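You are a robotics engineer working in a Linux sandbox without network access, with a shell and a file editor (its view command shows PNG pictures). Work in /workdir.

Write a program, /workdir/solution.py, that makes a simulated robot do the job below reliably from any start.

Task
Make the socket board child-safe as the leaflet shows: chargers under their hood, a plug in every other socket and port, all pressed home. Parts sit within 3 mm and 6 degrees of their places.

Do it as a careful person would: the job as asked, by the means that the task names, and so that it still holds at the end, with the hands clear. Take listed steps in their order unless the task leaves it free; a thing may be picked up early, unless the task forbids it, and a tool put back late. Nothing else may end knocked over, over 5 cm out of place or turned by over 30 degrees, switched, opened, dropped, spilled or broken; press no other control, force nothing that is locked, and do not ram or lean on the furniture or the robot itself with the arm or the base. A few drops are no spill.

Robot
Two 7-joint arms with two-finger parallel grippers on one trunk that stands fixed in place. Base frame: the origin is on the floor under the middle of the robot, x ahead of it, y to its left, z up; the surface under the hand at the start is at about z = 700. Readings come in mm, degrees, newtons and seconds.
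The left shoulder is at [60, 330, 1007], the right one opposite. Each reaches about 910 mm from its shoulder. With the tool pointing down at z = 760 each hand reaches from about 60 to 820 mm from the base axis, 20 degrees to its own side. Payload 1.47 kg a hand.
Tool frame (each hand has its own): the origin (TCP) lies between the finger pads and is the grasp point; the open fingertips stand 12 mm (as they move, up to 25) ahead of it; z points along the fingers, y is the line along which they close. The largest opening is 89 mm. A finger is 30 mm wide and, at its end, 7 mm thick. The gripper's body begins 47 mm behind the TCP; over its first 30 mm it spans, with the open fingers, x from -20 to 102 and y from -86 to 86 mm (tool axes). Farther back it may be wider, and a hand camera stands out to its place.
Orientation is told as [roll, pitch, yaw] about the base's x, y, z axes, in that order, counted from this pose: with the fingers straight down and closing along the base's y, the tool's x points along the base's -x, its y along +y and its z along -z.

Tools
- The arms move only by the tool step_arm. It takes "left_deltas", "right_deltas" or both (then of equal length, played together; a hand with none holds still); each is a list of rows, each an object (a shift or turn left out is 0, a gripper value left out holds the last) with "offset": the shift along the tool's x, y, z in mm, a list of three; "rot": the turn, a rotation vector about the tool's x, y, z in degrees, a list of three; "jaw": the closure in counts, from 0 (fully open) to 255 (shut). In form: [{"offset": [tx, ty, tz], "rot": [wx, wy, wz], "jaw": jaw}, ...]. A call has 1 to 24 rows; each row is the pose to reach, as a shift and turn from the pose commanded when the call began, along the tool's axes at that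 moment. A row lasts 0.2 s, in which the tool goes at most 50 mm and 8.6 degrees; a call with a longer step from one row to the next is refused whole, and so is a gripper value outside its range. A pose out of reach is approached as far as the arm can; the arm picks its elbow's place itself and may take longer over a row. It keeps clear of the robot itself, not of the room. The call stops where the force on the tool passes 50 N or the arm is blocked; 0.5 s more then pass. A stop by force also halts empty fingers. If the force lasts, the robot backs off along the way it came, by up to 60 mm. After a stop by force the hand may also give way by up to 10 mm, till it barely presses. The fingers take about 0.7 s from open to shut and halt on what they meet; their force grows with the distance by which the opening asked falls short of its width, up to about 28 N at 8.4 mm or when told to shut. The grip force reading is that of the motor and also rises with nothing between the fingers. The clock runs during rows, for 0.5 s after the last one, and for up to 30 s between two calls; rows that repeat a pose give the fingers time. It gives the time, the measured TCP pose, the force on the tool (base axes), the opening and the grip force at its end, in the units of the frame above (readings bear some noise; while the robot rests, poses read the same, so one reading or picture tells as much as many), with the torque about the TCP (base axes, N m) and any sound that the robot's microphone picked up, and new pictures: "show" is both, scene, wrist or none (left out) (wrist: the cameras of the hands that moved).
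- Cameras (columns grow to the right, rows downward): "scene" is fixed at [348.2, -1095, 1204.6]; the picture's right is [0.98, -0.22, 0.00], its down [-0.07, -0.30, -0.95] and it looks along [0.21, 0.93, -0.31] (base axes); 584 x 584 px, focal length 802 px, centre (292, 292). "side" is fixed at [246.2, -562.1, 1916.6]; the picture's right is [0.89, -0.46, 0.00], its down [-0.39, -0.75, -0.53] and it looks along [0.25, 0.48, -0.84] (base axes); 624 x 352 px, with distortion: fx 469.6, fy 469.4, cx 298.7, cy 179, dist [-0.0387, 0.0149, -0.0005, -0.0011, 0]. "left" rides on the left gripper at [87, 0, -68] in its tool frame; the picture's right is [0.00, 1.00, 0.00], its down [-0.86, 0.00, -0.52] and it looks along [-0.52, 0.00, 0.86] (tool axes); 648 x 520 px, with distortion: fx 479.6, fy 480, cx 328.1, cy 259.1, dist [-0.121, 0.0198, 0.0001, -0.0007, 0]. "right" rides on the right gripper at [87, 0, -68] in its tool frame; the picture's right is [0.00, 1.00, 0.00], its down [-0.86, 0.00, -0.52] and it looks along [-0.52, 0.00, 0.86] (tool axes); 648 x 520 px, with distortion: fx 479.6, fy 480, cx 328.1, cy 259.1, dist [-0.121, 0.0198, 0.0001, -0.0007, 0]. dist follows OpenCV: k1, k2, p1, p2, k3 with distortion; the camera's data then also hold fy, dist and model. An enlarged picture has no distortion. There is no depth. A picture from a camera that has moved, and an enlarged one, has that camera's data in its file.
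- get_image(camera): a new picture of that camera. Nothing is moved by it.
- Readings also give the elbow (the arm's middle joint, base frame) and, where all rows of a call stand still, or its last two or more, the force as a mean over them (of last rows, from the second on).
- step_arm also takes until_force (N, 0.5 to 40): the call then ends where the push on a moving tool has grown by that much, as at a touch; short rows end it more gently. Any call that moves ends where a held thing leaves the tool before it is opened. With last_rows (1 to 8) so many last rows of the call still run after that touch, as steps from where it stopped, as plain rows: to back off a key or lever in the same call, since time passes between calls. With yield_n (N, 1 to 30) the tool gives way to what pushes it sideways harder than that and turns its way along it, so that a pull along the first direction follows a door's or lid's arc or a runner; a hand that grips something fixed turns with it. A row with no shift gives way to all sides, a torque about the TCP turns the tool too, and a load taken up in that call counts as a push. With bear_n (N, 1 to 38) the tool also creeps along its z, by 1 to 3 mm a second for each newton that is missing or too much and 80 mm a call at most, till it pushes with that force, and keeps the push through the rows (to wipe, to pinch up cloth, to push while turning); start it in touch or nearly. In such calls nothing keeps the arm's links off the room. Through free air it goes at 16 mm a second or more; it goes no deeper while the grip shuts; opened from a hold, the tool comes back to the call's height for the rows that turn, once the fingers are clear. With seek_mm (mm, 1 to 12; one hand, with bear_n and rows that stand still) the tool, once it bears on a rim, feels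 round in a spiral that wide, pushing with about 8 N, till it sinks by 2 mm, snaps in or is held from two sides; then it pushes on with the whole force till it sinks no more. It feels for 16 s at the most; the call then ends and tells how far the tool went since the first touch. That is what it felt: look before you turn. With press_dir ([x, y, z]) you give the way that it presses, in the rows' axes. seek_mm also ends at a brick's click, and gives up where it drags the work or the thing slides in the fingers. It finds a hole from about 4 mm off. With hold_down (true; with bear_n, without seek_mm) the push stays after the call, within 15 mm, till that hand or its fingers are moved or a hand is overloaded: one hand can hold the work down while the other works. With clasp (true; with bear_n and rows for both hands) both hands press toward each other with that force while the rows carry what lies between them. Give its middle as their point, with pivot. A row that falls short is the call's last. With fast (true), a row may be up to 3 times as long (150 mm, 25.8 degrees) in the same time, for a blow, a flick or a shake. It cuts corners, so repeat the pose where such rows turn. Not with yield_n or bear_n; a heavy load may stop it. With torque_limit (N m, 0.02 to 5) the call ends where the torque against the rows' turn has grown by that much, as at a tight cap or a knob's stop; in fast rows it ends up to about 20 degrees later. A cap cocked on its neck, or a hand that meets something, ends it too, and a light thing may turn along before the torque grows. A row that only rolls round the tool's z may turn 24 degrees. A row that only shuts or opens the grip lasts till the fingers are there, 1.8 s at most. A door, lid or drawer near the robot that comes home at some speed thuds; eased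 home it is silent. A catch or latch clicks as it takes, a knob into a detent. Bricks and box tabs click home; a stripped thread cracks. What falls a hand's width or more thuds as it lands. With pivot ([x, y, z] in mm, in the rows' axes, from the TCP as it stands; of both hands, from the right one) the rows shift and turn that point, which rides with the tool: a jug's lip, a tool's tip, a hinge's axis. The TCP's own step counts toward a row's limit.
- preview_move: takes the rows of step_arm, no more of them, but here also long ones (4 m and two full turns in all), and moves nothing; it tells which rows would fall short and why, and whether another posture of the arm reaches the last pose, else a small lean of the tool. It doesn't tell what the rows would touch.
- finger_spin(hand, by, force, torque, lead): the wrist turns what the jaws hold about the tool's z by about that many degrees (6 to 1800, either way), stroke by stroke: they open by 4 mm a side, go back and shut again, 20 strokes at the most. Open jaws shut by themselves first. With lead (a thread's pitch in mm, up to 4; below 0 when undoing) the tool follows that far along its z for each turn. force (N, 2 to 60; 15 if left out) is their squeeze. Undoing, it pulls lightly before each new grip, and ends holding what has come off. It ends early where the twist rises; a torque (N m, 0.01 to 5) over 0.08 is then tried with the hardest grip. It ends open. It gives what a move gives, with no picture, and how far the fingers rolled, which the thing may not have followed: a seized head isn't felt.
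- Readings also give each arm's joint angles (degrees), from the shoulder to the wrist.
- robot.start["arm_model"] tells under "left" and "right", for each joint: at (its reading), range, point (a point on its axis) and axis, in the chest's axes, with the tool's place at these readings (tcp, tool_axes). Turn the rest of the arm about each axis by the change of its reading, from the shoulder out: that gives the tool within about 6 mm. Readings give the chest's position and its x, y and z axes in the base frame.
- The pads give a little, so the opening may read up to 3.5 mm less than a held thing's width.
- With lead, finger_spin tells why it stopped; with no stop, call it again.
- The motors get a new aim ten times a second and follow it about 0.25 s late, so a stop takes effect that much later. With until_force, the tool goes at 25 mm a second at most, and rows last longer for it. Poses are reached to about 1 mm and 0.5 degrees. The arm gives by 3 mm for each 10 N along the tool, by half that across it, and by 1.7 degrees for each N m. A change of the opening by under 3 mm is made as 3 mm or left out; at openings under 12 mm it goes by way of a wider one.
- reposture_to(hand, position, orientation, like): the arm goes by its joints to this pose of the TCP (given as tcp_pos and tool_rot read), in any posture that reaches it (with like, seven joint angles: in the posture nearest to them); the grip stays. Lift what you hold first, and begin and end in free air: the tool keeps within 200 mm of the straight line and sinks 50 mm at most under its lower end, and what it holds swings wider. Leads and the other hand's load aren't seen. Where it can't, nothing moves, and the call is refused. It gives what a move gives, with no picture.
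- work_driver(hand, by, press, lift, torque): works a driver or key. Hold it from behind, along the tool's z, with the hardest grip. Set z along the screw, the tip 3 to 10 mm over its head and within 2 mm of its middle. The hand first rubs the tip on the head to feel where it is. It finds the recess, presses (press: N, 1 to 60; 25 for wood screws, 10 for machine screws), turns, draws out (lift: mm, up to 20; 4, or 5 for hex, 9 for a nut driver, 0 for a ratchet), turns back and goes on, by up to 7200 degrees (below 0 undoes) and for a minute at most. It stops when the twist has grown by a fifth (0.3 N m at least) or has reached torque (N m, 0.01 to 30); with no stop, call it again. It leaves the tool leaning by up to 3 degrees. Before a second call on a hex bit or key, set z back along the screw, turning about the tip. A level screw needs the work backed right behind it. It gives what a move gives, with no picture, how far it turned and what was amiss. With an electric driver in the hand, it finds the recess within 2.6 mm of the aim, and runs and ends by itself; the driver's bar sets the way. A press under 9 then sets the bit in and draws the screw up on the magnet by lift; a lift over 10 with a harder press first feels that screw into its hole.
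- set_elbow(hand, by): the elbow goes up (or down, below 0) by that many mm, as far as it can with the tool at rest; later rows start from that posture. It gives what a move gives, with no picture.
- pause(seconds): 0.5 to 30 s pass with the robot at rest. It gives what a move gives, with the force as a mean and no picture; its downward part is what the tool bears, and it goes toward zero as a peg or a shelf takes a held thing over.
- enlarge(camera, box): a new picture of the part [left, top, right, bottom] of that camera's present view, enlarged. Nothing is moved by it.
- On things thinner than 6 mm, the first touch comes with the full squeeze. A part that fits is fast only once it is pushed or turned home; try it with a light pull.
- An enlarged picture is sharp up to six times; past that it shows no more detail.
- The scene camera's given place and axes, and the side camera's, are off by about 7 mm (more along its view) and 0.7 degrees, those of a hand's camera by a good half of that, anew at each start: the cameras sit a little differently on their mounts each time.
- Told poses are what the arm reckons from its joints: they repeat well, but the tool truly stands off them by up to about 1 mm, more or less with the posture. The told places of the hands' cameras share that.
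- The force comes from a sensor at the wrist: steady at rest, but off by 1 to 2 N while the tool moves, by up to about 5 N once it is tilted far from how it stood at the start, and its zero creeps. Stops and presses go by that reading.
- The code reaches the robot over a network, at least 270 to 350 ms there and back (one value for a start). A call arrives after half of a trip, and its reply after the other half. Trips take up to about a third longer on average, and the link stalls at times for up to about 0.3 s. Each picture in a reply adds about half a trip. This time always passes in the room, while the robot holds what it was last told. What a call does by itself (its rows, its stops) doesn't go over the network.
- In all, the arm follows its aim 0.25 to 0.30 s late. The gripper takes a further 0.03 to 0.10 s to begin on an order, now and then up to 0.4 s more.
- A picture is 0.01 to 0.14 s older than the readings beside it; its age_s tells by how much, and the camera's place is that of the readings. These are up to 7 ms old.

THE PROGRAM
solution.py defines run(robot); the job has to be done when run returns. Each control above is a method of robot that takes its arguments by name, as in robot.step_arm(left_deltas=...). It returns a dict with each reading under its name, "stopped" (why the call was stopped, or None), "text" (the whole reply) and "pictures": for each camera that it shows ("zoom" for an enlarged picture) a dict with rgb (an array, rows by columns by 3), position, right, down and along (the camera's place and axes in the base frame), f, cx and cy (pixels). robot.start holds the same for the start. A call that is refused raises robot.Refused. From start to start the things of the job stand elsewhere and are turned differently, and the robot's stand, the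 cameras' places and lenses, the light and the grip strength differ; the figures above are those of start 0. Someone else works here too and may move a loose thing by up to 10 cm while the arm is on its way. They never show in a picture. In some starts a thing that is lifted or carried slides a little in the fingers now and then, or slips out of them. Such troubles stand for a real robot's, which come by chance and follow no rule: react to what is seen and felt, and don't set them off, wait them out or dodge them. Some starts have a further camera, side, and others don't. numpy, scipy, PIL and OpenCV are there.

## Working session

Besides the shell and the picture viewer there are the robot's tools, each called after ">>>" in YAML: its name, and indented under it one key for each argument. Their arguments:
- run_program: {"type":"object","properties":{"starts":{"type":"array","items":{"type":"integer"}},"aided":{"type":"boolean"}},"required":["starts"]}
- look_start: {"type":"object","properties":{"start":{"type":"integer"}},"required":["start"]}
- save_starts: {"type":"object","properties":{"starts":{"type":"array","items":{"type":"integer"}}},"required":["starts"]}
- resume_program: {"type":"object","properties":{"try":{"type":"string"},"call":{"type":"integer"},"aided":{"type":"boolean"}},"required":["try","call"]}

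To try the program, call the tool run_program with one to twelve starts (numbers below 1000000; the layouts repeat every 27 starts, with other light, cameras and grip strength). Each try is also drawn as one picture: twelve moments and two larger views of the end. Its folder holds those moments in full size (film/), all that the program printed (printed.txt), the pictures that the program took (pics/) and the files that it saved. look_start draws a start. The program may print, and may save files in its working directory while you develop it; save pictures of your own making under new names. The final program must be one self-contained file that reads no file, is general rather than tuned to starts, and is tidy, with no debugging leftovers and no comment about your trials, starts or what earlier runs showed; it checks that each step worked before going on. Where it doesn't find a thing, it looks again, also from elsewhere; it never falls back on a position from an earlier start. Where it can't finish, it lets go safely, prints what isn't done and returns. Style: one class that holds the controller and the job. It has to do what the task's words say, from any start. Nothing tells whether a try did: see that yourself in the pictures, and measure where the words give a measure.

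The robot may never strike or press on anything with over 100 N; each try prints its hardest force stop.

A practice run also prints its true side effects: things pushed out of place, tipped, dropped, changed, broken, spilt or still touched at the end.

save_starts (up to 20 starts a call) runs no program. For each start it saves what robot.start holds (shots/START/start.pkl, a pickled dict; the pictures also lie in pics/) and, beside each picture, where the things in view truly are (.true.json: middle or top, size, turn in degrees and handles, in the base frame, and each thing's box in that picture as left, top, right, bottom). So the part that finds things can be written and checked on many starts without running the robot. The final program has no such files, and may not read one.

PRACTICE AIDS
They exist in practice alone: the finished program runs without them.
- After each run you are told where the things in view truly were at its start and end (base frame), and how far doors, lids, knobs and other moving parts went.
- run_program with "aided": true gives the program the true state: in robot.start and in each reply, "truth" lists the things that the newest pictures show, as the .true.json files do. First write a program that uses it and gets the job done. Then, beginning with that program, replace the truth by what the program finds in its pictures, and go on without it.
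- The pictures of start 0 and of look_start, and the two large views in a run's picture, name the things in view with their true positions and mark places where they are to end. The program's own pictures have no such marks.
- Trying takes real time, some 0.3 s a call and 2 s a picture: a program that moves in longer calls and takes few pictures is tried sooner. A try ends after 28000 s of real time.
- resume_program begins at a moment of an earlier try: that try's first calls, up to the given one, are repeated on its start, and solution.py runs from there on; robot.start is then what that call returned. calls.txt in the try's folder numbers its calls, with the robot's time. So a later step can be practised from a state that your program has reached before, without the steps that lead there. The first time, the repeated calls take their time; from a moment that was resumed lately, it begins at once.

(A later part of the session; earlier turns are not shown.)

```bash
cd /workdir; cat src/f_job.py
```

```text
# ---------------------------------------------------------------- the job

HANDS = ("left", "right")
SIDE = {"left": 1.0, "right": -1.0}
SURVEYS = [[(690, 480), (690, 260), (690, 50)], [(560, 420), (760, 380), (740, 120), (500, 100)]]
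REST = np.array([505.0, 585.0, TABLE_LEVEL + 400])
LIFT, HOVER, SEAT_ORDER = 40.0, 5.0, 0.5
ARM_GIVE, SIDE_GIVE, OUTWARD_GIVE = 0.7, 0.35, 0.3


class SocketBoardJob:
    """Drives both arms and does the job. A step that did not work raises RuntimeError and is tried anew."""

    def __init__(self, robot):
        self.robot = robot
        self.reading = robot.start
        self.lens = {hand: robot.start["pictures"][hand] for hand in HANDS}
        self.arms = {hand: arm_of(robot.start, hand) for hand in HANDS}
        self.bias = {hand: np.zeros(3) for hand in HANDS}
        self.told_mount = {hand: inverse(self.tool(hand)) @ told_frame(self.lens[hand]) for hand in HANDS}
        self.mount = dict(self.told_mount)
        self.white = {hand: np.ones(3) for hand in HANDS}
        self.active = None
        self.level = TABLE_LEVEL + MAT_HEIGHT
        self.ground = np.full((MAP_SIZE[::-1] / CELL).astype(int), self.level + 60, np.float32)
        self.ground[:, int((840 - MAP_CORNER[0]) / CELL):] = self.level + LEAFLET_SLOPE[2]
        self.board = self.leaflet = self.mat = self.held = None
        self.loose = []
        self.seated = {kind.name: {} for kind in LEAFLET_ORDER}

    # ------------------------------------------------------------ readings and moves

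    def tool(self, hand):
        rotation = Rotation.from_euler("xyz", self.reading[f"{hand}_tool_rot"], degrees=True).as_matrix()
        return pose(self.reading[f"{hand}_tcp_pos"] + self.bias[hand], rotation @ FINGERS_DOWN)

    def joints(self, hand):
        return np.array(self.reading[f"{hand}_joint angles"])

    def gap(self, hand):
        return self.reading[f"{hand}_finger_gap"]

    def force(self, hand):
        return np.array(self.reading[f"{hand}_wrist_force"])

    def play(self, hand, poses, gap=None, **options):
        """Takes the tool through poses that lie at most one row apart; false if it was stopped."""
        origin = self.tool(hand)
        for first in range(0, len(poses), 24):
            chunk = poses[first:first + 24]
            rows = rows_of(origin, chunk)
            if gap is not None:
                rows[0]["jaw"] = int(round(255 * (1 - min(gap / FULL_GAP, 1))))
            self.reading = self.robot.step_arm(**{f"{hand}_deltas": rows}, **options)
            origin = chunk[-1]
            if self.reading["stopped"]:
                return False
        return True

    def glide(self, hand, target, step=44.0, **options):
        """Goes straight to a pose nearby."""
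        return self.play(hand, in_rows(np.array([self.tool(hand), target]), step), **options)

    def set_gap(self, hand, gap):
        self.play(hand, self.tool(hand)[None], gap)

    def route(self, hand, target, goal, gap=None):
        """Poses, a row apart, that lead to a target over whatever stands in the way, and no higher."""
        widest = float(np.ceil(max(self.gap(hand), gap or 0)))
        outline = [finger_points(widest), body_points(widest)]
        if self.held is not None:
            outline.append(apply(self.held.frame, self.held.kind.points[::4]))
        heights = cv2.dilate(np.maximum(self.heights(), self.level + BOARD_HEIGHT + 8), disc(22)) + 16
        start = self.tool(hand)
        path = over_obstacles(sweep(self.arms[hand], start, self.joints(hand), target, goal.joints),
                              np.vstack(outline), heights)
        legs = [np.array([start, path[0]]), path, np.array([path[-1], target])]
        return np.concatenate([in_rows(leg) for leg in legs if len(leg) > 2 or apart(*leg)[0] > 1])

    def follow_route(self, hand, poses, gap):
        """Plays a route, each stretch after a preview; false if the arm could not follow it."""
        for stage in np.array_split(poses, len(poses) // 22 + 1):
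            preview = self.robot.preview_move(**{f"{hand}_deltas": rows_of(self.tool(hand), stage)})
            if "every row is in reach" not in preview["text"]:
                return False
            if not self.play(hand, stage, gap):
                raise RuntimeError(f"the move was stopped: {self.reading['stopped']}")
        distance, angle = apart(self.tool(hand), poses[-1])
        return distance < 5 and angle < 2.5

    def straighten(self, hand):
        """Brings an arm to rest at its side, where it is easily put into a plain posture."""
        rest = pose(REST * [1, SIDE[hand], 1], tool_rotation(np.zeros(3), 180))
        plain = posture(self.arms[hand], rest)
        for _ in range(3):
            self.play(hand, self.route(hand, rest, plain))
            if abs(self.joints(hand) - plain.joints).max() > 60:
                self.reading = self.robot.set_elbow(hand=hand, by=300)
            if abs(self.joints(hand) - plain.joints).max() < 25:
                return
            try:
                self.reading = self.robot.reposture_to(hand=hand, position=rest[:3, 3].tolist(), orientation=[0, 0, 180],
                                                       like=plain.joints.tolist())
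                return
            except self.robot.Refused:
                self.glide(hand, shifted(self.tool(hand), -UP * 40))
        raise RuntimeError("the arm finds no way to its rest")

    def travel(self, hand, target, gap=None):
        """Goes to a pose anywhere over the table, by way of the rest if the arm is or would get twisted."""
        self.activate(hand)
        arm = self.arms[hand]
        goal = posture(arm, target)
        if goal is None:
            raise RuntimeError("the pose is out of reach")
        twisted = abs(self.joints(hand)[1]) > 25 and abs(self.joints(hand)[2]) > 95
        if twisted or not self.follow_route(hand, self.route(hand, target, goal, gap), gap):
            self.straighten(hand)
            if not self.follow_route(hand, self.route(hand, target, goal, gap), gap):
                raise RuntimeError("the arm does not get to the pose")
        if elbow_lean(arm, self.joints(hand)) > goal.lean + 22:
            self.reading = self.robot.set_elbow(hand=hand, by=150)

    def activate(self, hand):
        """Lets one arm work at a time: the other goes to rest at its side."""
        if self.active not in (None, hand):
            self.straighten(self.active)
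        self.active = hand

    # ------------------------------------------------------------ looking

    def look(self, hand, points=None):
        """A view from a hand's camera: whole, or enlarged round these points."""
        lens, mount = self.lens[hand], self.mount[hand]
        if points is None:
            picture = self.robot.get_image(camera=hand)["pictures"][hand]
        else:
            size = np.array(lens["rgb"].shape[1::-1])
            pixels = project(SimpleNamespace(camera=self.tool(hand) @ mount, f=lens["f"],
                                             centre=np.array([lens["cx"], lens["cy"]])), points)
            low, high = np.clip(pixels.min(0), 0, size), np.clip(pixels.max(0), 0, size)
            half = size / 2 * np.clip(((high - low) / size).max(), 1 / 6, 0.99)
            centre = np.clip((low + high) / 2, half, size - half)
            box = np.concatenate([centre - half, centre + half]).astype(int).tolist()
            picture = self.robot.enlarge(camera=hand, box=box)["pictures"]["zoom"]
        return develop(view_of(picture, self.told_mount[hand], self.gap(hand)), mount, self.bias[hand], self.white[hand])

    def look_at(self, hand, kind, frame, margin):
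        grown = kind.points[::3] + margin * unit(kind.points[::3] - kind.middle)
        return self.look(hand, apply(frame, grown))

    def look_from_above(self, hand, x, y):
        camera = pose([x - 15, y, self.level + 555], about(2, -90) @ about(0, 182))
        self.travel(hand, camera @ inverse(self.mount[hand]), None if self.held else FULL_GAP)
        return self.look(hand)

    def go_to_see(self, hands, target, distance, radius, seen_from, but=None):
        """Brings a camera to look at a target from a side that is not among those given, and adds that side."""
        margins = margins_of(self.heights(but))
        for hand, scale in itertools.product(hands, (1.0, 1.35)):
            tool = viewpoint(self.arms[hand], self.tool(hand), self.mount[hand], target, scale * distance, radius,
                             margins, seen_from)
            if tool is not None:
                self.travel(hand, tool)
                seen_from.append(unit((tool @ self.mount[hand])[:3, 3] - target))
                return hand
        raise RuntimeError("there is no place to look from")

    def hands_for(self, place):
        """Both hands, the handier one for this place first."""
        return sorted(HANDS, key=lambda hand: -SIDE[hand] * place[1] - 80 * (hand == self.active))

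    def things(self, but=None):
        """The kind and the pose of each part that is on the board or lies about."""
        on_board = [(kind, self.board @ frame) for kind in LEAFLET_ORDER for frame in self.seated[kind.name].values()]
        return on_board + [(item.kind, item.frame) for item in self.loose if item is not but]

    def heights(self, but=None):
        heights = self.ground.copy()
        for piece in BOARD_PIECES if self.board is not None else ():
            stamp(heights, apply(self.board, piece.points))
        for kind, frame in self.things(but):
            for piece in kind.pieces:
                stamp(heights, apply(frame, piece.points))
        return heights

    def clear_for(self, view, kind, but=None):
        """The part of a view in which only the part that is sought can have its colour."""
        clear = view.clear.copy()
        paint(clear, view, leaflet_points(self.leaflet), 0)
        if kind in (THREE_PIN, HOOD):
            piece = BOARD_PIECES[3 if kind is THREE_PIN else 2]
            paint(clear, view, apply(self.board, piece.points + np.sign(piece.points - piece.frame[:3, 3])), 0)
        for other, frame in self.things(but):
            if other is kind:
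                paint_pieces(clear, view, kind.pieces, frame, 0)
        return clear

    # ------------------------------------------------------------ finding the board and the parts

    def track_board(self, view, spread=(6, 6, 1.5, 0.3, 0.3, 2), least=40, in_front=()):
        """Updates the board's pose from a view; gives the edges that tell it, or None if it isn't where it was."""
        clear = view.clear.copy()
        held = [(self.held.kind, view.tool @ self.held.frame)] if self.held else []
        for kind, frame in [*self.things(), *held, *in_front]:
            paint_pieces(clear, view, kind.pieces, frame, 0)
        clear = cv2.erode(clear, np.ones((5, 5)))
        for reaches in ((2.5, 1.2, 0.6), (12, 8, 4, 2, 1, 0.6)):
            frame, match = fit_board(view, self.board, spread, clear, reaches)
            share, count = agreement([match], frame)
            if share > 0.6 and count > least:
                self.board = frame
                return match
        return None

    def spot_board(self, view):
        """Looks for the board anywhere in a view from above."""
        before = self.board
        self.board = guess_board(view, self.level + BOARD_HEIGHT)
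        match = self.track_board(view, (20, 20, 5, 1, 1, 5), 120)
        if match is None:
            self.board = before
        return match

    def find_board(self, hands):
        for hand, (x, y) in itertools.product(hands, ((620, 40), (520, 120), (700, 180), (560, -120))):
            match = self.spot_board(self.look_from_above(hand, x, y * SIDE[hand]))
            if match is not None:
                return match
        raise RuntimeError("the board is not to be seen")

    def calibrate_camera(self, hand, overview):
        """Finds how this hand's camera truly sits, from views of the board."""
        matches, seen_from = [self.spot_board(overview) or self.find_board([hand])], []
        self.white[hand] = white_of(matches[0].view, self.board)
        for _ in range(7):
            self.go_to_see([hand], self.board[:3, 3], 310, 30, seen_from)
            match = self.track_board(self.look(hand), (20, 20, 5, 1, 1, 5), 120)
            matches = matches + [match] if match else [self.find_board([hand])]
            if len(matches) == 5:
                self.mount[hand], self.board = calibrate(matches, self.board, self.mount[hand])
                return
        raise RuntimeError("the camera could not be calibrated")

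    def first_survey(self):
        """Calibrates both cameras, maps what stays put and lists the parts."""
        views = []
        for hand in HANDS:
            own = [self.look_from_above(hand, x, y * SIDE[hand]) for x, y in SURVEYS[0]]
            before = self.board
            self.calibrate_camera(hand, own[-1])
            if before is not None and apart(before, self.board)[0] < 6:
                self.bias[hand] = before[:3, 3] - self.board[:3, 3]
                self.board = shifted(self.board, self.bias[hand])
            views += [develop(view, self.mount[hand], self.bias[hand], self.white[hand]) for view in own]
        self.level = self.board[2, 3] - BOARD_HEIGHT
        self.leaflet = find_leaflet([views[2], views[5]], self.level)
        clears = [view.clear.copy() for view in views]
        for view, clear in zip(views, clears):
            paint_pieces(clear, view, BOARD_PIECES, self.board, 0)
            paint(clear, view, leaflet_points(self.leaflet), 0)
        self.ground, self.mat = map_ground(views, clears, self.level, self.leaflet)
        self.list_parts(views)

    def survey(self, places):
        """Looks over the whole top anew."""
        views = []
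        for hand in self.hands_for(np.zeros(3)):
            views += [self.look_from_above(hand, x, y * SIDE[hand]) for x, y in places]
            self.track_board(views[-1], least=120) or self.find_board([hand])
        self.list_parts(views)

    def list_parts(self, views):
        """Replaces the list of loose parts by those that the views show, as many as seats are free."""
        self.loose = []
        for kind in (THREE_PIN, TWO_PIN, PORT_PLUG, HOOD, CHARGER):
            clears = [self.clear_for(view, kind) for view in views]
            taken = [(middle_of(other, frame), other.radius) for other, frame in self.things()]
            found = []
            for _, place in sorted((blob for view, clear in zip(views, clears)
                                    for blob in blobs(view, kind, clear, self.level + 25)), key=lambda blob: -blob[0]):
                if near_mat(self.mat, place) and all(np.linalg.norm((place - other)[:2]) > 0.9 * radius
                                                     for other, radius in taken):
                    taken.append((place, kind.radius))
                    found.append(rough_pose(kind, views, clears, place))
            found = sorted((entry for entry in found if entry[1] > 0.45), key=lambda entry: -entry[1])
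            self.loose += [SimpleNamespace(kind=kind, frame=frame, setbacks=0, barred=[])
                           for frame, _ in found[:len(self.free_seats(kind))]]

    def free_seats(self, kind):
        return {number: self.board @ seat for number, seat in enumerate(kind.seats)
                if number not in self.seated[kind.name]}
```

```bash
cd /workdir; cat src/g_handle.py; cat dev/hook_trace.py dev/hook_log.py
```

```text
    # ------------------------------------------------------------ taking and leaving parts

    def forget(self, item):
        self.loose = [other for other in self.loose if other is not item]

    def inspect(self, item):
        """Measures how a loose part lies, from two sides or more."""
        kind, views, seen_from = item.kind, [], []
        guess = middle_of(kind, item.frame)
        least = 3 if item.setbacks else 2
        while len(views) < least + 2:
            hand = self.go_to_see(self.hands_for(guess), guess, 190 + 2 * kind.radius, kind.radius, seen_from, item)
            views.append(self.look(hand, guess + 1.15 * (kind.radius + 8) * np.vstack([np.eye(3), -np.eye(3)])))
            if len(views) >= least:
                latest = views[-3:]
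                frame, share = locate(kind, latest, [self.clear_for(view, kind, item) for view in latest], guess, 10)
                self.note("inspect", kind, frame, share, latest)
                if share > 0.5:
                    item.frame = frame
                    return
                if share < 0.25:
                    break
        self.forget(item)
        raise RuntimeError(f"the {kind.name} is not where it was")

    def withdraw(self, hand, gap):
        """Opens the fingers and draws them back the way they came."""
        self.set_gap(hand, gap)
        self.held = None
        self.glide(hand, backed(self.tool(hand), APPROACH), 18.0)

    def pick(self, item, carry):
        """Takes a part, after a last look at it, and lifts it."""
        kind, hand, gap = item.kind, carry.hand, opening_for(carry.width, carry.skew)
        self.travel(hand, backed(skewed(kind, item.frame, carry.skew) @ carry.grasp, APPROACH), gap)
        view = self.look_at(hand, kind, item.frame, 10)
        frame, share = follow(kind, [item.frame], view, self.clear_for(view, kind, item), [1.5, 1.5, 0.7, 1, 1, 2])
        self.note("before the grasp", kind, frame, share, [view])
        if share < 0.35 or apart(frame, item.frame)[0] > 6:
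            raise RuntimeError(f"the {kind.name} has been moved")
        item.frame = frame
        target = skewed(kind, frame, carry.skew) @ carry.grasp
        way_in = np.array([backed(target, distance) for distance in APPROACH * np.array([0.95, 0.8, 0.6, 0.4, 0.2, 0.1, 0, 0])])
        if not self.play(hand, way_in, until_force=7) and apart(self.tool(hand), target)[0] > 2.5:
            item.barred.append(carry.grasp)
            self.glide(hand, backed(self.tool(hand), APPROACH), 18.0)
            raise RuntimeError(f"the fingers met something on the way to the {kind.name}")
        self.set_gap(hand, 0)
        if abs(self.gap(hand) - carry.width + 1) > 2.8:
            self.withdraw(hand, max(gap, self.gap(hand) + 5))
            raise RuntimeError(f"the fingers did not close on the {kind.name} as planned")
        self.forget(item)
        in_hand = inverse(carry.grasp)
        self.held = SimpleNamespace(item=item, kind=kind, hand=hand, frame=in_hand, width=carry.width,
                                    contact=apply(in_hand, carry.contact[None])[0], taken_at=target)
        self.glide(hand, shifted(self.tool(hand), UP * LIFT), 12.0)
        self.measure_held()

    def check_grip(self):
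        if self.gap(self.held.hand) < self.held.width - 4:
            raise RuntimeError(f"the {self.held.kind.name} has slipped out of the fingers")

    def measure_held(self):
        """Measures how the part sits in the fingers, between which it may have slid or turned."""
        self.check_grip()
        held = self.held
        view = self.look_at(held.hand, held.kind, self.tool(held.hand) @ held.frame, 10)
        clear, basis = self.clear_for(view, held.kind), view.tool @ pose(held.contact)
        guesses = [basis @ pose([x, 0, z], about(1, pitch)) @ pose(-held.contact) @ held.frame
                   for pitch, x, z in lattice([0, -12, 12, -24, 24], [0, -5, 5], [0, 5])]
        frame, share = follow(held.kind, guesses, view, clear, [3, 0.4, 3, 0.6, 5, 0.6], basis)
        self.note("in hand", held.kind, frame, share, [view])
        if share < 0.35:
            raise RuntimeError(f"the {held.kind.name} is not to be made out in the fingers")
        held.frame = inverse(view.tool) @ frame
        return view

    def put_down(self, target):
        """Lowers the tool to this pose, or till the part touches, and leaves the part there."""
        held, hand = self.held, self.held.hand
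        self.travel(hand, shifted(target, UP * 25))
        self.check_grip()
        self.play(hand, np.array([shifted(target, UP * height) for height in (20, 15, 10, 7, 5, 3, 1.5, 0, -1, -1)]),
                  until_force=4)
        held.item.frame, held.item.barred = self.tool(hand) @ held.frame, []
        self.withdraw(hand, opening_for(held.width))
        self.loose.append(held.item)

    # ------------------------------------------------------------ seating parts

    def choose_seat(self):
        """The number and the pose on the board of the free seat that suits the part best as it is held."""
        held, arm = self.held, self.arms[self.held.hand]
        options = [(number, held.kind.seats[number] @ twin) for number in self.free_seats(held.kind)
                   for twin in held.kind.twins]
        tools = np.array([self.board @ seat @ inverse(held.frame) for _, seat in options])
        room = room_cost(margins_of(self.heights()), shifted(tools, UP * 1.5), np.full(len(tools), held.width))
        cost = room + reach_cost(arm, tools) + [SEAT_ORDER * (number != held.seat) for number, _ in options]
        for i in np.argsort(cost):
            if np.isfinite(cost[i]) and within_reach(arm, tools[i], LIFT):
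                return options[i]
        raise RuntimeError(f"no free seat can be reached with the {held.kind.name} held so")

    def over_seat(self, seat, height):
        """The tool's pose that holds the part at this height over its seat."""
        return self.board @ shifted(seat, UP * height) @ inverse(self.held.frame)

    def height_over(self, seat):
        return (inverse(self.board @ seat) @ self.tool(self.held.hand) @ self.held.frame)[2, 3]

    def come_over_seat(self):
        """Carries the part over a seat, following the board if that has been moved."""
        hand, kind = self.held.hand, self.held.kind
        height = CHARGER.top + PAD_HEIGHT + 15 if kind is HOOD else kind.entry + 25
        for _ in range(3):
            number, seat = self.choose_seat()
            before = self.board
            self.travel(hand, self.over_seat(seat, height))
            self.check_grip()
            if self.track_board(self.look(hand)) is None:
                self.find_board([hand])
            elif apart(before, self.board)[0] < 10:
                self.measure_held()
                if kind is HOOD:
                    self.glide(hand, self.over_seat(seat, height))
                return number, seat
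        raise RuntimeError("the board does not stay put")

    def line_up(self, seat):
        """Brings the part just over its seat, by pictures that show both."""
        hand, height = self.held.hand, self.held.kind.entry + HOVER
        self.glide(hand, self.over_seat(seat, height), 5.0, until_force=7)
        for _ in range(4):
            if self.track_board(self.look(hand), (2, 2, 1, 0.2, 0.2, 0.5)) is None:
                raise RuntimeError("the board is not where it was")
            self.track_board(self.measure_held(), (0.4, 0.4, 0.2, 0.05, 0.05, 0.1), 15)
            distance, angle = apart(self.tool(hand) @ self.held.frame, self.board @ shifted(seat, UP * height))
            self.note("line up", distance, angle)
            if distance < 2 and angle < 1.5:
                return
            self.glide(hand, self.over_seat(seat, height), 5.0, until_force=7)
        raise RuntimeError("the part does not come to rest over its seat")

    def unloaded(self, hand):
        """What a hand reads before it presses: the force and the tool's rotation."""
        return SimpleNamespace(hand=hand, force=self.force(hand), rotation=self.tool(hand)[:3, :3])

    def push(self, free):
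        return (self.force(free.hand) - free.force) @ self.board[:3, 2]

    def bear_down(self, free, force, most):
        """Shifts the tool's aim toward this push along the board's normal, away from any push or lean across it."""
        hand, normal, tool = free.hand, self.board[:3, 2], self.tool(free.hand)
        step = np.clip(ARM_GIVE * (force - self.push(free)), -most, most)
        across = self.force(hand) - free.force - self.push(free) * normal
        outward = unit((tool[:3, 3] - self.arms[hand].shoulder) * [1, 1, 0])
        shift = SIDE_GIVE * across - step * (normal + OUTWARD_GIVE * outward)
        lean = np.clip(rotvec_of(free.rotation @ tool[:3, :3].T), -0.7, 0.7)
        shares = np.array([[0.4], [0.8], [1.0], [1.0]])
        self.play(hand, pose(tool[:3, 3] + shares * shift, turn(shares * lean) @ tool[:3, :3]))
        self.note("bear", step, lean, self.force(hand) - free.force, self.reading.get("heard"))

    def press_home(self, free, press):
        """Presses ever harder till the part snaps home, then eases off; true if it was heard."""
        snapped = False
        for _ in range(12):
            self.bear_down(free, min(self.push(free) + 8, press + 3), 6.0)
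            snapped = snapped or self.reading.get("heard") == "snap"
            if self.push(free) > (0.45 * press if snapped else press):
                break
        self.ease_off(free)
        return snapped

    def ease_off(self, free):
        for _ in range(5):
            self.bear_down(free, 1.0, 12.0)
            if self.push(free) < 4:
                return

    def engage(self, seat, free):
        """Lets the part find its way into the seat under a light push; true if it has gone in a little."""
        hand, entry = free.hand, self.held.kind.entry

        def entered():
            self.note("engage", (inverse(self.board @ seat) @ self.tool(hand) @ self.held.frame)[:3, 3] - UP * entry, self.force(hand) - free.force)
            return self.height_over(seat) < entry - 3

        heights = (HOVER - 1, HOVER - 1, 2, 0, -1.5, -3, -4.5, -4.5)
        self.play(hand, np.array([self.over_seat(seat, entry + height) for height in heights]), until_force=9)
        if not entered():
            self.bear_down(free, 10.0, 3.0)
        if not entered():
            self.ease_off(free)
            down = self.tool(hand)[:3, :3].T @ -self.board[:3, 2]
            self.play(hand, self.tool(hand)[None], bear_n=10, seek_mm=4, press_dir=down.tolist())
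        return entered()

    def seat_height(self, hand, kind, seat):
        """How far a part stands out of this seat, as seen; None if it isn't seen there."""
        if self.track_board(self.look(hand), (3, 3, 1, 0.2, 0.2, 1), 40, [(kind, self.board @ seat)]) is None:
            return None
        view = self.look_at(hand, kind, self.board @ seat, 22)
        self.track_board(view, (0.4, 0.4, 0.2, 0.05, 0.05, 0.1), 15, [(kind, self.board @ seat)])
        clear, home = self.clear_for(view, kind), self.board @ seat
        body = SimpleNamespace(**{**vars(kind), "coloured": [piece for piece in kind.pieces if not piece.pin]})
        frame, share = follow(body, home @ pose(np.outer([0, 4, 9], UP)), view, clear, [0.4, 0.4, 4, 1, 1, 1], home)
        self.note("seated", kind, frame, share, [view], (inverse(home) @ frame)[:3, 3])
        return (inverse(home) @ frame)[2, 3] if share > 0.35 else None

    def insert(self):
        """Seats the held part and lets go of it."""
        held, hand, kind = self.held, self.held.hand, self.held.kind
        number, seat = self.come_over_seat()
        for _ in range(3):
            self.line_up(seat)
            free = self.unloaded(hand)
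            if self.engage(seat, free):
                if self.press_home(free, kind.press) or self.height_over(seat) < 1.5:
                    self.withdraw(hand, opening_for(held.width))
                    self.confirm(hand, held.item, number, seat)
                    return
            self.ease_off(free)
            self.glide(hand, self.over_seat(seat, kind.entry + HOVER + 8), 4.0)
            self.measure_held()
        raise RuntimeError(f"the {kind.name} does not go in")

    def confirm(self, hand, item, number, seat):
        """Checks that a part is home, and presses it with the fingertips if it stands out."""
        kind = item.kind
        for attempt in range(4):
            height = self.seat_height(hand, kind, seat)
            if height is not None and height < 2.0:
                self.seated[kind.name][number] = seat
                return
            item.frame = self.board @ shifted(seat, UP * (height or 0))
            self.loose.append(item)
            if height is not None and attempt:
                self.press_with_tips(hand, kind, item.frame)
            self.go_to_see([hand], middle_of(kind, item.frame), 190 + 2 * kind.radius, kind.radius, [], item)
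            self.forget(item)
        self.loose.append(item)
        raise RuntimeError(f"the {kind.name} is not seated")

    def press_with_tips(self, hand, kind, frame):
        """Presses on the top of a part with the shut fingers."""
        arm = self.arms[hand]
        top = apply(frame, [[0, 0, kind.top + tip_reach(0)]])[0]
        tools = pose(top, frame[:3, :3] @ about(2, np.arange(0, 360, 90)) @ FINGERS_DOWN)
        target = tools[np.argmin(reach_cost(arm, tools))]
        self.travel(hand, backed(target, 15), 0)
        free = self.unloaded(hand)
        self.glide(hand, backed(target, -2), 3.0, until_force=5)
        self.press_home(free, kind.press)
        self.glide(hand, backed(self.tool(hand), APPROACH))

    # ------------------------------------------------------------ the whole job

    def deliver(self, item):
        """Brings one part into a seat, by way of other rests where the first grasp cannot seat it."""
        kind = item.kind
        for _ in range(5):
            self.inspect(item)
            margins = margins_of(prop_up(self.heights(item), kind, item.frame))
            carry = plan(self.arms, kind, item.frame, self.free_seats(kind), margins, self.mat, self.level, item.barred)
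            self.note("plan", carry)
            if carry is None:
                item.barred.clear()
                raise RuntimeError(f"there is no way to take the {kind.name}")
            self.pick(item, carry)
            if carry.seat is not None:
                self.held.seat = carry.seat
                return self.insert()
            self.put_down(carry.end @ inverse(self.held.frame))
        raise RuntimeError(f"the {kind.name} does not come to lie handily")

    def recover(self):
        """After a setback: a part still held goes back to where it was taken, and the hand ends open and clear."""
        held = self.held
        if held is None:
            return
        hand = held.hand
        try:
            self.check_grip()
            self.glide(hand, shifted(self.tool(hand), UP * 20), 8.0)
            target = held.item.frame @ inverse(held.frame)
            self.put_down(target if apart(target, held.taken_at)[1] < 12 else held.taken_at)
        except (RuntimeError, self.robot.Refused):
            if self.gap(hand) > 2:
                drop = self.tool(hand)[2, 3] - self.level + MAT_HEIGHT
                self.glide(hand, shifted(self.tool(hand), -UP * drop), 5.0, until_force=5)
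            self.withdraw(hand, opening_for(max(self.gap(hand), held.width)))

    def fill(self, kind):
        """Fills the seats of one kind, for as long as there is hope."""
        setbacks = surveys = 0
        while self.free_seats(kind) and setbacks < 12:
            items = [item for item in self.loose if item.kind is kind]
            item = min(items, key=lambda item: (item.setbacks, item.frame[0, 3]), default=None)
            try:
                if item is None or item.setbacks > 2 + surveys:
                    if surveys == 4:
                        return
                    surveys += 1
                    self.survey(SURVEYS[(surveys - 1) % 2])
                else:
                    self.deliver(item)
            except (RuntimeError, self.robot.Refused) as setback:
                print(f"Setback: {setback}.")
                setbacks += 1
                if item is not None:
                    item.setbacks += 1
                self.recover()

    def work(self):
        try:
            for hand in HANDS:
                self.straighten(hand)
            self.first_survey()
            for kind in LEAFLET_ORDER:
                self.fill(kind)
            self.activate(None)
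        except (RuntimeError, self.robot.Refused) as setback:
            print(f"Stopped: {setback}.")
        missing = [f"{len(kind.seats) - len(self.seated[kind.name])} x {kind.name}" for kind in LEAFLET_ORDER
                   if len(self.seated[kind.name]) < len(kind.seats)]
        print(f"Not done: {', '.join(missing)}." if missing else "All parts are seated.")

    def note(self, *_):
        pass


def run(robot):
    SocketBoardJob(robot).work()
RESUME = None


class Traced(SocketBoardJob):
    """Prints and draws what the job measures."""
    def __init__(self, robot, out='.'):
        self.base = 0; self.robot = robot; self.reading = robot.start
        if not RESUME: super().__init__(robot)
        else: self.restore(RESUME)
        self.out = out; self.trace = open(out + '/trace.txt', 'w'); self.count = 0
    def say(self, *a):
        self.trace.write('[%d %.0f] ' % (self.robot._n - 1, self.reading['time_s']) + ' '.join(str(x) for x in a) + '\n'); self.trace.flush()
    def note(self, what, *a):
        f = lambda x: np.round(x, 1).tolist() if isinstance(x, (float, np.ndarray, np.floating)) else x
        if what == 'plan':
            c = a[0]
            if c is None: return self.say('plan None')
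            return self.say('plan', c.hand, 'w', c.width, 'skew', c.skew, 'seat', c.seat, 'cost %.1f' % c.cost, 'pitch %.0f' % angle_between(c.grasp[:3, 2], -UP),
                            'end', f(c.end[:3, 3]), 'tilt %.0f' % angle_between(c.end[:3, 2], UP), 'tooltilt %.0f' % angle_between((c.end @ c.grasp)[:3, 2], -UP))
        if len(a) >= 4 and hasattr(a[0], 'pieces'):
            kind, frame, share, views = a[:4]
            extra = [np.round(x, 2).tolist() for x in a[4:]]
            if what == 'in hand':
                d = inverse(views[0].tool) @ frame @ inverse(self.held.frame)
                extra = ['moved', f(apply(d, self.held.contact[None])[0] - self.held.contact), f(rotvec_of(d[:3, :3]))]
            self.say(what, kind.name, f(middle_of(kind, frame)), 'tilt %.0f yaw %.0f' % (angle_between(frame[:3, 2], UP), np.degrees(np.arctan2(frame[1, 0], frame[0, 0]))), 'share %.2f' % share, *extra)
            for k, v in enumerate(views):
                im = np.clip(v.rgb[:, :, ::-1], 0, 255).astype(np.uint8).copy()
                for p in kind.pieces:
                    cv2.polylines(im, [cv2.convexHull(np.int32(np.clip(project(v, apply(frame, p.points)), -9999, 9999) * 8))], True, (0, 255, 0), 1, cv2.LINE_AA, 3)
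                if kind.mark is not None: cv2.polylines(im, [np.int32(project(v, apply(frame, kind.mark)) * 8)], True, (255, 255, 0), 1, cv2.LINE_AA, 3)
                for p in project(v, apply(self.board, BOARD_LINES.points)):
                    if abs(p).max() < 5000: cv2.circle(im, (int(p[0] * 8), int(p[1] * 8)), 10, (0, 0, 255), -1, cv2.LINE_AA, 3)
                cv2.putText(im, '%d %s %.2f' % (self.robot._n - 1, what, share), (4, 22), 0, 0.8, (0, 255, 255), 2, cv2.LINE_AA)
                cv2.imwrite('%s/v%04d_%s%d.jpg' % (self.out, self.robot._n - 1, what.replace(' ', ''), k), im)
            return
        self.say(what, *[f(x) for x in a])
    def track_board(self, view, *a, **k):
        before = self.board; m = super().track_board(view, *a, **k)
        if m is None: self.say('board lost')
        else:
            d = inverse(before) @ self.board
            self.say('board %.2f %d' % agreement([m], self.board), np.round(d[:3, 3], 2).tolist(), np.round(rotvec_of(d[:3, :3]), 2).tolist())
        return m
    def list_parts(self, views):
        super().list_parts(views); self.say('listed', [(i.kind.name[:5], np.round(middle_of(i.kind, i.frame)).astype(int).tolist()) for i in self.loose])
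    def play(self, hand, poses, gap=None, **o):
        ok = super().play(hand, poses, gap, **o)
        if not ok: self.say('STOP', self.reading['stopped'], self.force(hand))
        elif self.reading.get('heard') and self.reading.get('heard') != 'snap': self.say('HEARD', self.reading['heard'])
        return ok
    def deliver(self, item):
        state = {k: v for k, v in vars(self).items() if k not in ('robot', 'trace', 'loose', 'out', 'reading', 'base', 'skip', 'fails') and not callable(v)}
        state['at_kind'] = item.kind.name
        state['loose'] = [{**vars(i), 'kind': i.kind.name} for i in self.loose]
        import gzip
        with gzip.open('%s/state%04d.pkl' % (self.out, self.robot._n - 1 + self.base), 'wb', 1) as f: pickle.dump(state, f)
        self.say('=== deliver', item.kind.name, np.round(middle_of(item.kind, item.frame)))
        super().deliver(item)
    def restore(self, path):
        import gzip
        state = pickle.load(gzip.open(path)); kinds = {k.name: k for k in LEAFLET_ORDER}
        state['loose'] = [SimpleNamespace(**{**i, 'kind': kinds[i['kind']]}) for i in state['loose']]
        vars(self).update(state); self.base = int(path[-8:-4])
        self.first_survey = lambda: None; self.skip = 2
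    skip = 0; fails = 0; at_kind = None
    def fill(self, kind):
        if self.at_kind in (None, kind.name): self.at_kind = None; super().fill(kind)
    def straighten(self, hand):
        if self.skip: self.skip -= 1; return
        before = self.joints(hand); super().straighten(hand); self.say('straighten', hand, np.round(before))
    def follow_route(self, hand, poses, gap):
        r = super().follow_route(hand, poses, gap)
        if not r: self.say('NO ROUTE', np.round(self.joints(hand)), np.round(posture(self.arms[hand], poses[-1]).joints))
        return r
    def recover(self):
        import sys; self.say('SETBACK', sys.exc_info()[1]); self.fails += 1
        if self.fails >= MOST_FAILS: raise SystemExit_('too many setbacks')
        super().recover()


MOST_FAILS = 4
class SystemExit_(Exception): pass


def run(robot):
    job = Traced(Logged(robot))
    try: job.work()
    except SystemExit_: print('aborted')
    finally: print('time', job.reading['time_s'], 'calls', job.robot._n)
import pickle, time as _time


class Logged:
    """Records every call and reply; pictures go to PNG files."""
    def __init__(self, robot):
        self._r = robot; self.Refused = robot.Refused; self.start = robot.start
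        self._f = open('log.pkl', 'wb'); self._n = 0
        self._put('start', {}, robot.start)
    def _put(self, name, kw, reply):
        if isinstance(reply, dict):
            reply = dict(reply)
            reply['pictures'] = {k: {**p, 'rgb': cv2.imencode('.png', p['rgb'], [cv2.IMWRITE_PNG_COMPRESSION, 1])[1]} for k, p in reply.get('pictures', {}).items()}
        pickle.dump((name, kw, reply), self._f); self._f.flush(); self._n += 1
    def __getattr__(self, name):
        def call(**kw):
            try:
                reply = getattr(self._r, name)(**kw)
            except self.Refused as e:
                self._put(name, kw, 'REFUSED ' + str(e)); raise
            self._put(name, kw, reply)
            return reply
        return call
```

```bash
cd /workdir/dev; cat ed.py sm.py tr.sh show.py t12.py; python show.py ../runs/018_start11 18 21; ./tr.sh 018 10 30
```

```text
def sub(f,a,b):
    f='/workdir/'+f; s=open(f).read(); assert s.count(a)==1,(f,s.count(a),a); open(f,'w').write(s.replace(a,b))
def span(f,a,b,new):
    f='/workdir/'+f; s=open(f).read(); i=s.index(a); j=s.index(b,i+1) if b else len(s); open(f,'w').write(s[:i]+new+s[j:])
# one line per delivered part
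import sys,re,glob
for run in sys.argv[1:]:
  for d in sorted(glob.glob('/workdir/runs/%s*'%run)):
    print('#',d.split('/')[-1]); cur=None; out=[]
    for l in open(d+'/trace.txt'):
        m=re.match(r'\[(\d+) (\d+)\] (.*)',l.strip())
        if not m: continue
        c,t,x=m.groups(); g=lambda p:re.search(p,x)[1]
        if x.startswith('==='): out.append('\n%s %s'%(c,x[12:17].strip()))
        elif x.startswith('listed'):
            n=re.findall(r"\('(\w)(\w)",x); out.append('L%s'%''.join(str(sum(a+b==k for a,b in n)) for k in('th','tw','po','ch','ho')))
        elif x.startswith('inspect'): out.append('i%s/t%s'%(g(r'share (\S+)')[-3:],g(r'tilt (\S+)')))
        elif x.startswith('plan None'): out.append('NOPLAN')
        elif x.startswith('plan'): out.append('%s:w%s,p%s%s>%s'%(x[5].upper(),g(r' w (\d+)'),g(r'pitch (\S+)'),'' if g(r'skew (\S+)')=='0' else ',sk'+g(r'skew (\S+)'),g(r'seat (\S+)')[0]))
        elif x.startswith('before'):
            if float(g(r'share (\S+)'))<0.7: out.append('b'+g(r'share (\S+)'))
        elif x.startswith('in hand'):
            mv,rt=[eval(a) for a in re.findall(r'\[[^\]]*\]',x)[1:3]]; s=float(g(r'share (\S+)'))
            if s<0.7 or max(map(abs,mv))>2.5 or max(map(abs,rt))>3: out.append('h%s(%.0f,%.0f|%.0f)@%s'%(g(r'share (\S+)')[-3:],mv[0],mv[2],rt[1],c))
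        elif x.startswith('seated'): out.append('S%.1f/%s'%(eval(re.findall(r'\[[^\]]*\]',x)[1])[2],g(r'share (\S+)')[-3:]))
        elif x.startswith('bear'):
            if x.endswith('snap'): out.append('snap')
        elif x.startswith('STOP'):
            if 'sank' in x or 'felt' in x: out.append('seek')
            elif 'as was asked' not in x: out.append('STOP@%s(%s)'%(c,x[28:70]))
        elif x.startswith('SETBACK'): out.append('!!@%s %s!!'%(c,x[8:]))
        elif x.startswith('NO ROUTE'): out.append('NOROUTE@'+c)
        elif x.startswith('HEARD'): out.append(x+'@'+c)
        elif x.startswith('board lost'): out.append('bl')
        elif x.startswith('final'): out.append(x)
    print(' '.join(out))
#!/bin/bash
# tr.sh RUN FROM TO [all]: the trace between two calls
f=$(ls -d /workdir/runs/$1*)/trace.txt
awk -F'[][ ]' -v a=${2:-0} -v b=${3:-99999} '$2>=a && $2<=b' $f | if [ -z "$4" ]; then grep -v "bear\|\] board [0-9]\|engage\|line up"; else cat; fi | cut -c1-${W:-170}
import sys,glob
from mont import mont
run=sys.argv[1]; files=[]
for n in sys.argv[2:]: files+=sorted(glob.glob('%s/v%04d*.jpg'%(run,int(n))))
cols=min(4,len(files)); mont(files,cols,0.7 if cols>2 else 1,'/workdir/dev/m1.png')
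# refit 'in hand' and 'seated' notes of a run with the present code, from the logged result as a start
from util import *
import re
run=sys.argv[1]; ims=[]
for l in open(run+'/trace.txt'):
    m=re.match(r'\[(\d+) \d+\] (in hand|seated|before the grasp) (.*?) (\[.*?\]) tilt (\S+) yaw (\S+) share (\S+)',l)
    if not m or int(m[1]) not in map(int,sys.argv[2:]): continue
    c=int(m[1]); S=state_of(run,c); v=view_at(run,c,S); k=KIND[m[3]]
    f0=placed(k,about(2,float(m[6])),np.array(eval(m[4])))
    if c in(646,665): f0=placed(k,about(2,90),np.array([664,405,796.]))
    if m[2]=='seated': k=SimpleNamespace(**{**vars(k),"coloured":[p for p in k.pieces if not p.pin]})
    f,s=follow(k,[f0],v,v.clear,[3,3,3,3,3,3])
    print(c,m[2],m[4],m[5],m[7],'->',describe(k,f),'%.2f'%s)
    im=bgr(v); draw(im,v,k,f); ims.append(label(im,'%d %.2f'%(c,s)))
tile(ims,4,0.7)
[10 1054] before the grasp charger [600.1, 404.8, 755.4] tilt 0 yaw 90 share 0.98
[14 1061] in hand charger [599.4, 404.9, 795.1] tilt 1 yaw 91 share 1.00 moved [0.2, -0.7, 0.6] [0.2, 0.7, -0.4]
[18 1066] in hand charger [751.3, -7.4, 826.5] tilt 23 yaw 8 share 0.81 moved [-2.5, -0.0, -1.4] [0.1, -23.3, -0.1]
[21 1070] in hand charger [767.8, -2.5, 807.7] tilt 24 yaw 7 share 0.82 moved [1.4, -0.1, 2.0] [-0.0, 24.4, 0.0]
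[21 1070] board lost
[24 1074] in hand charger [761.2, -6.0, 809.0] tilt 1 yaw 7 share 0.80 moved [1.3, -0.0, -1.4] [-0.0, -1.2, 0.1]
[24 1074] board lost
[27 1077] in hand charger [761.3, -3.7, 808.7] tilt 1 yaw 7 share 0.83 moved [0.5, -0.1, -0.5] [0.1, -0.2, -0.0]
[27 1077] board lost
```

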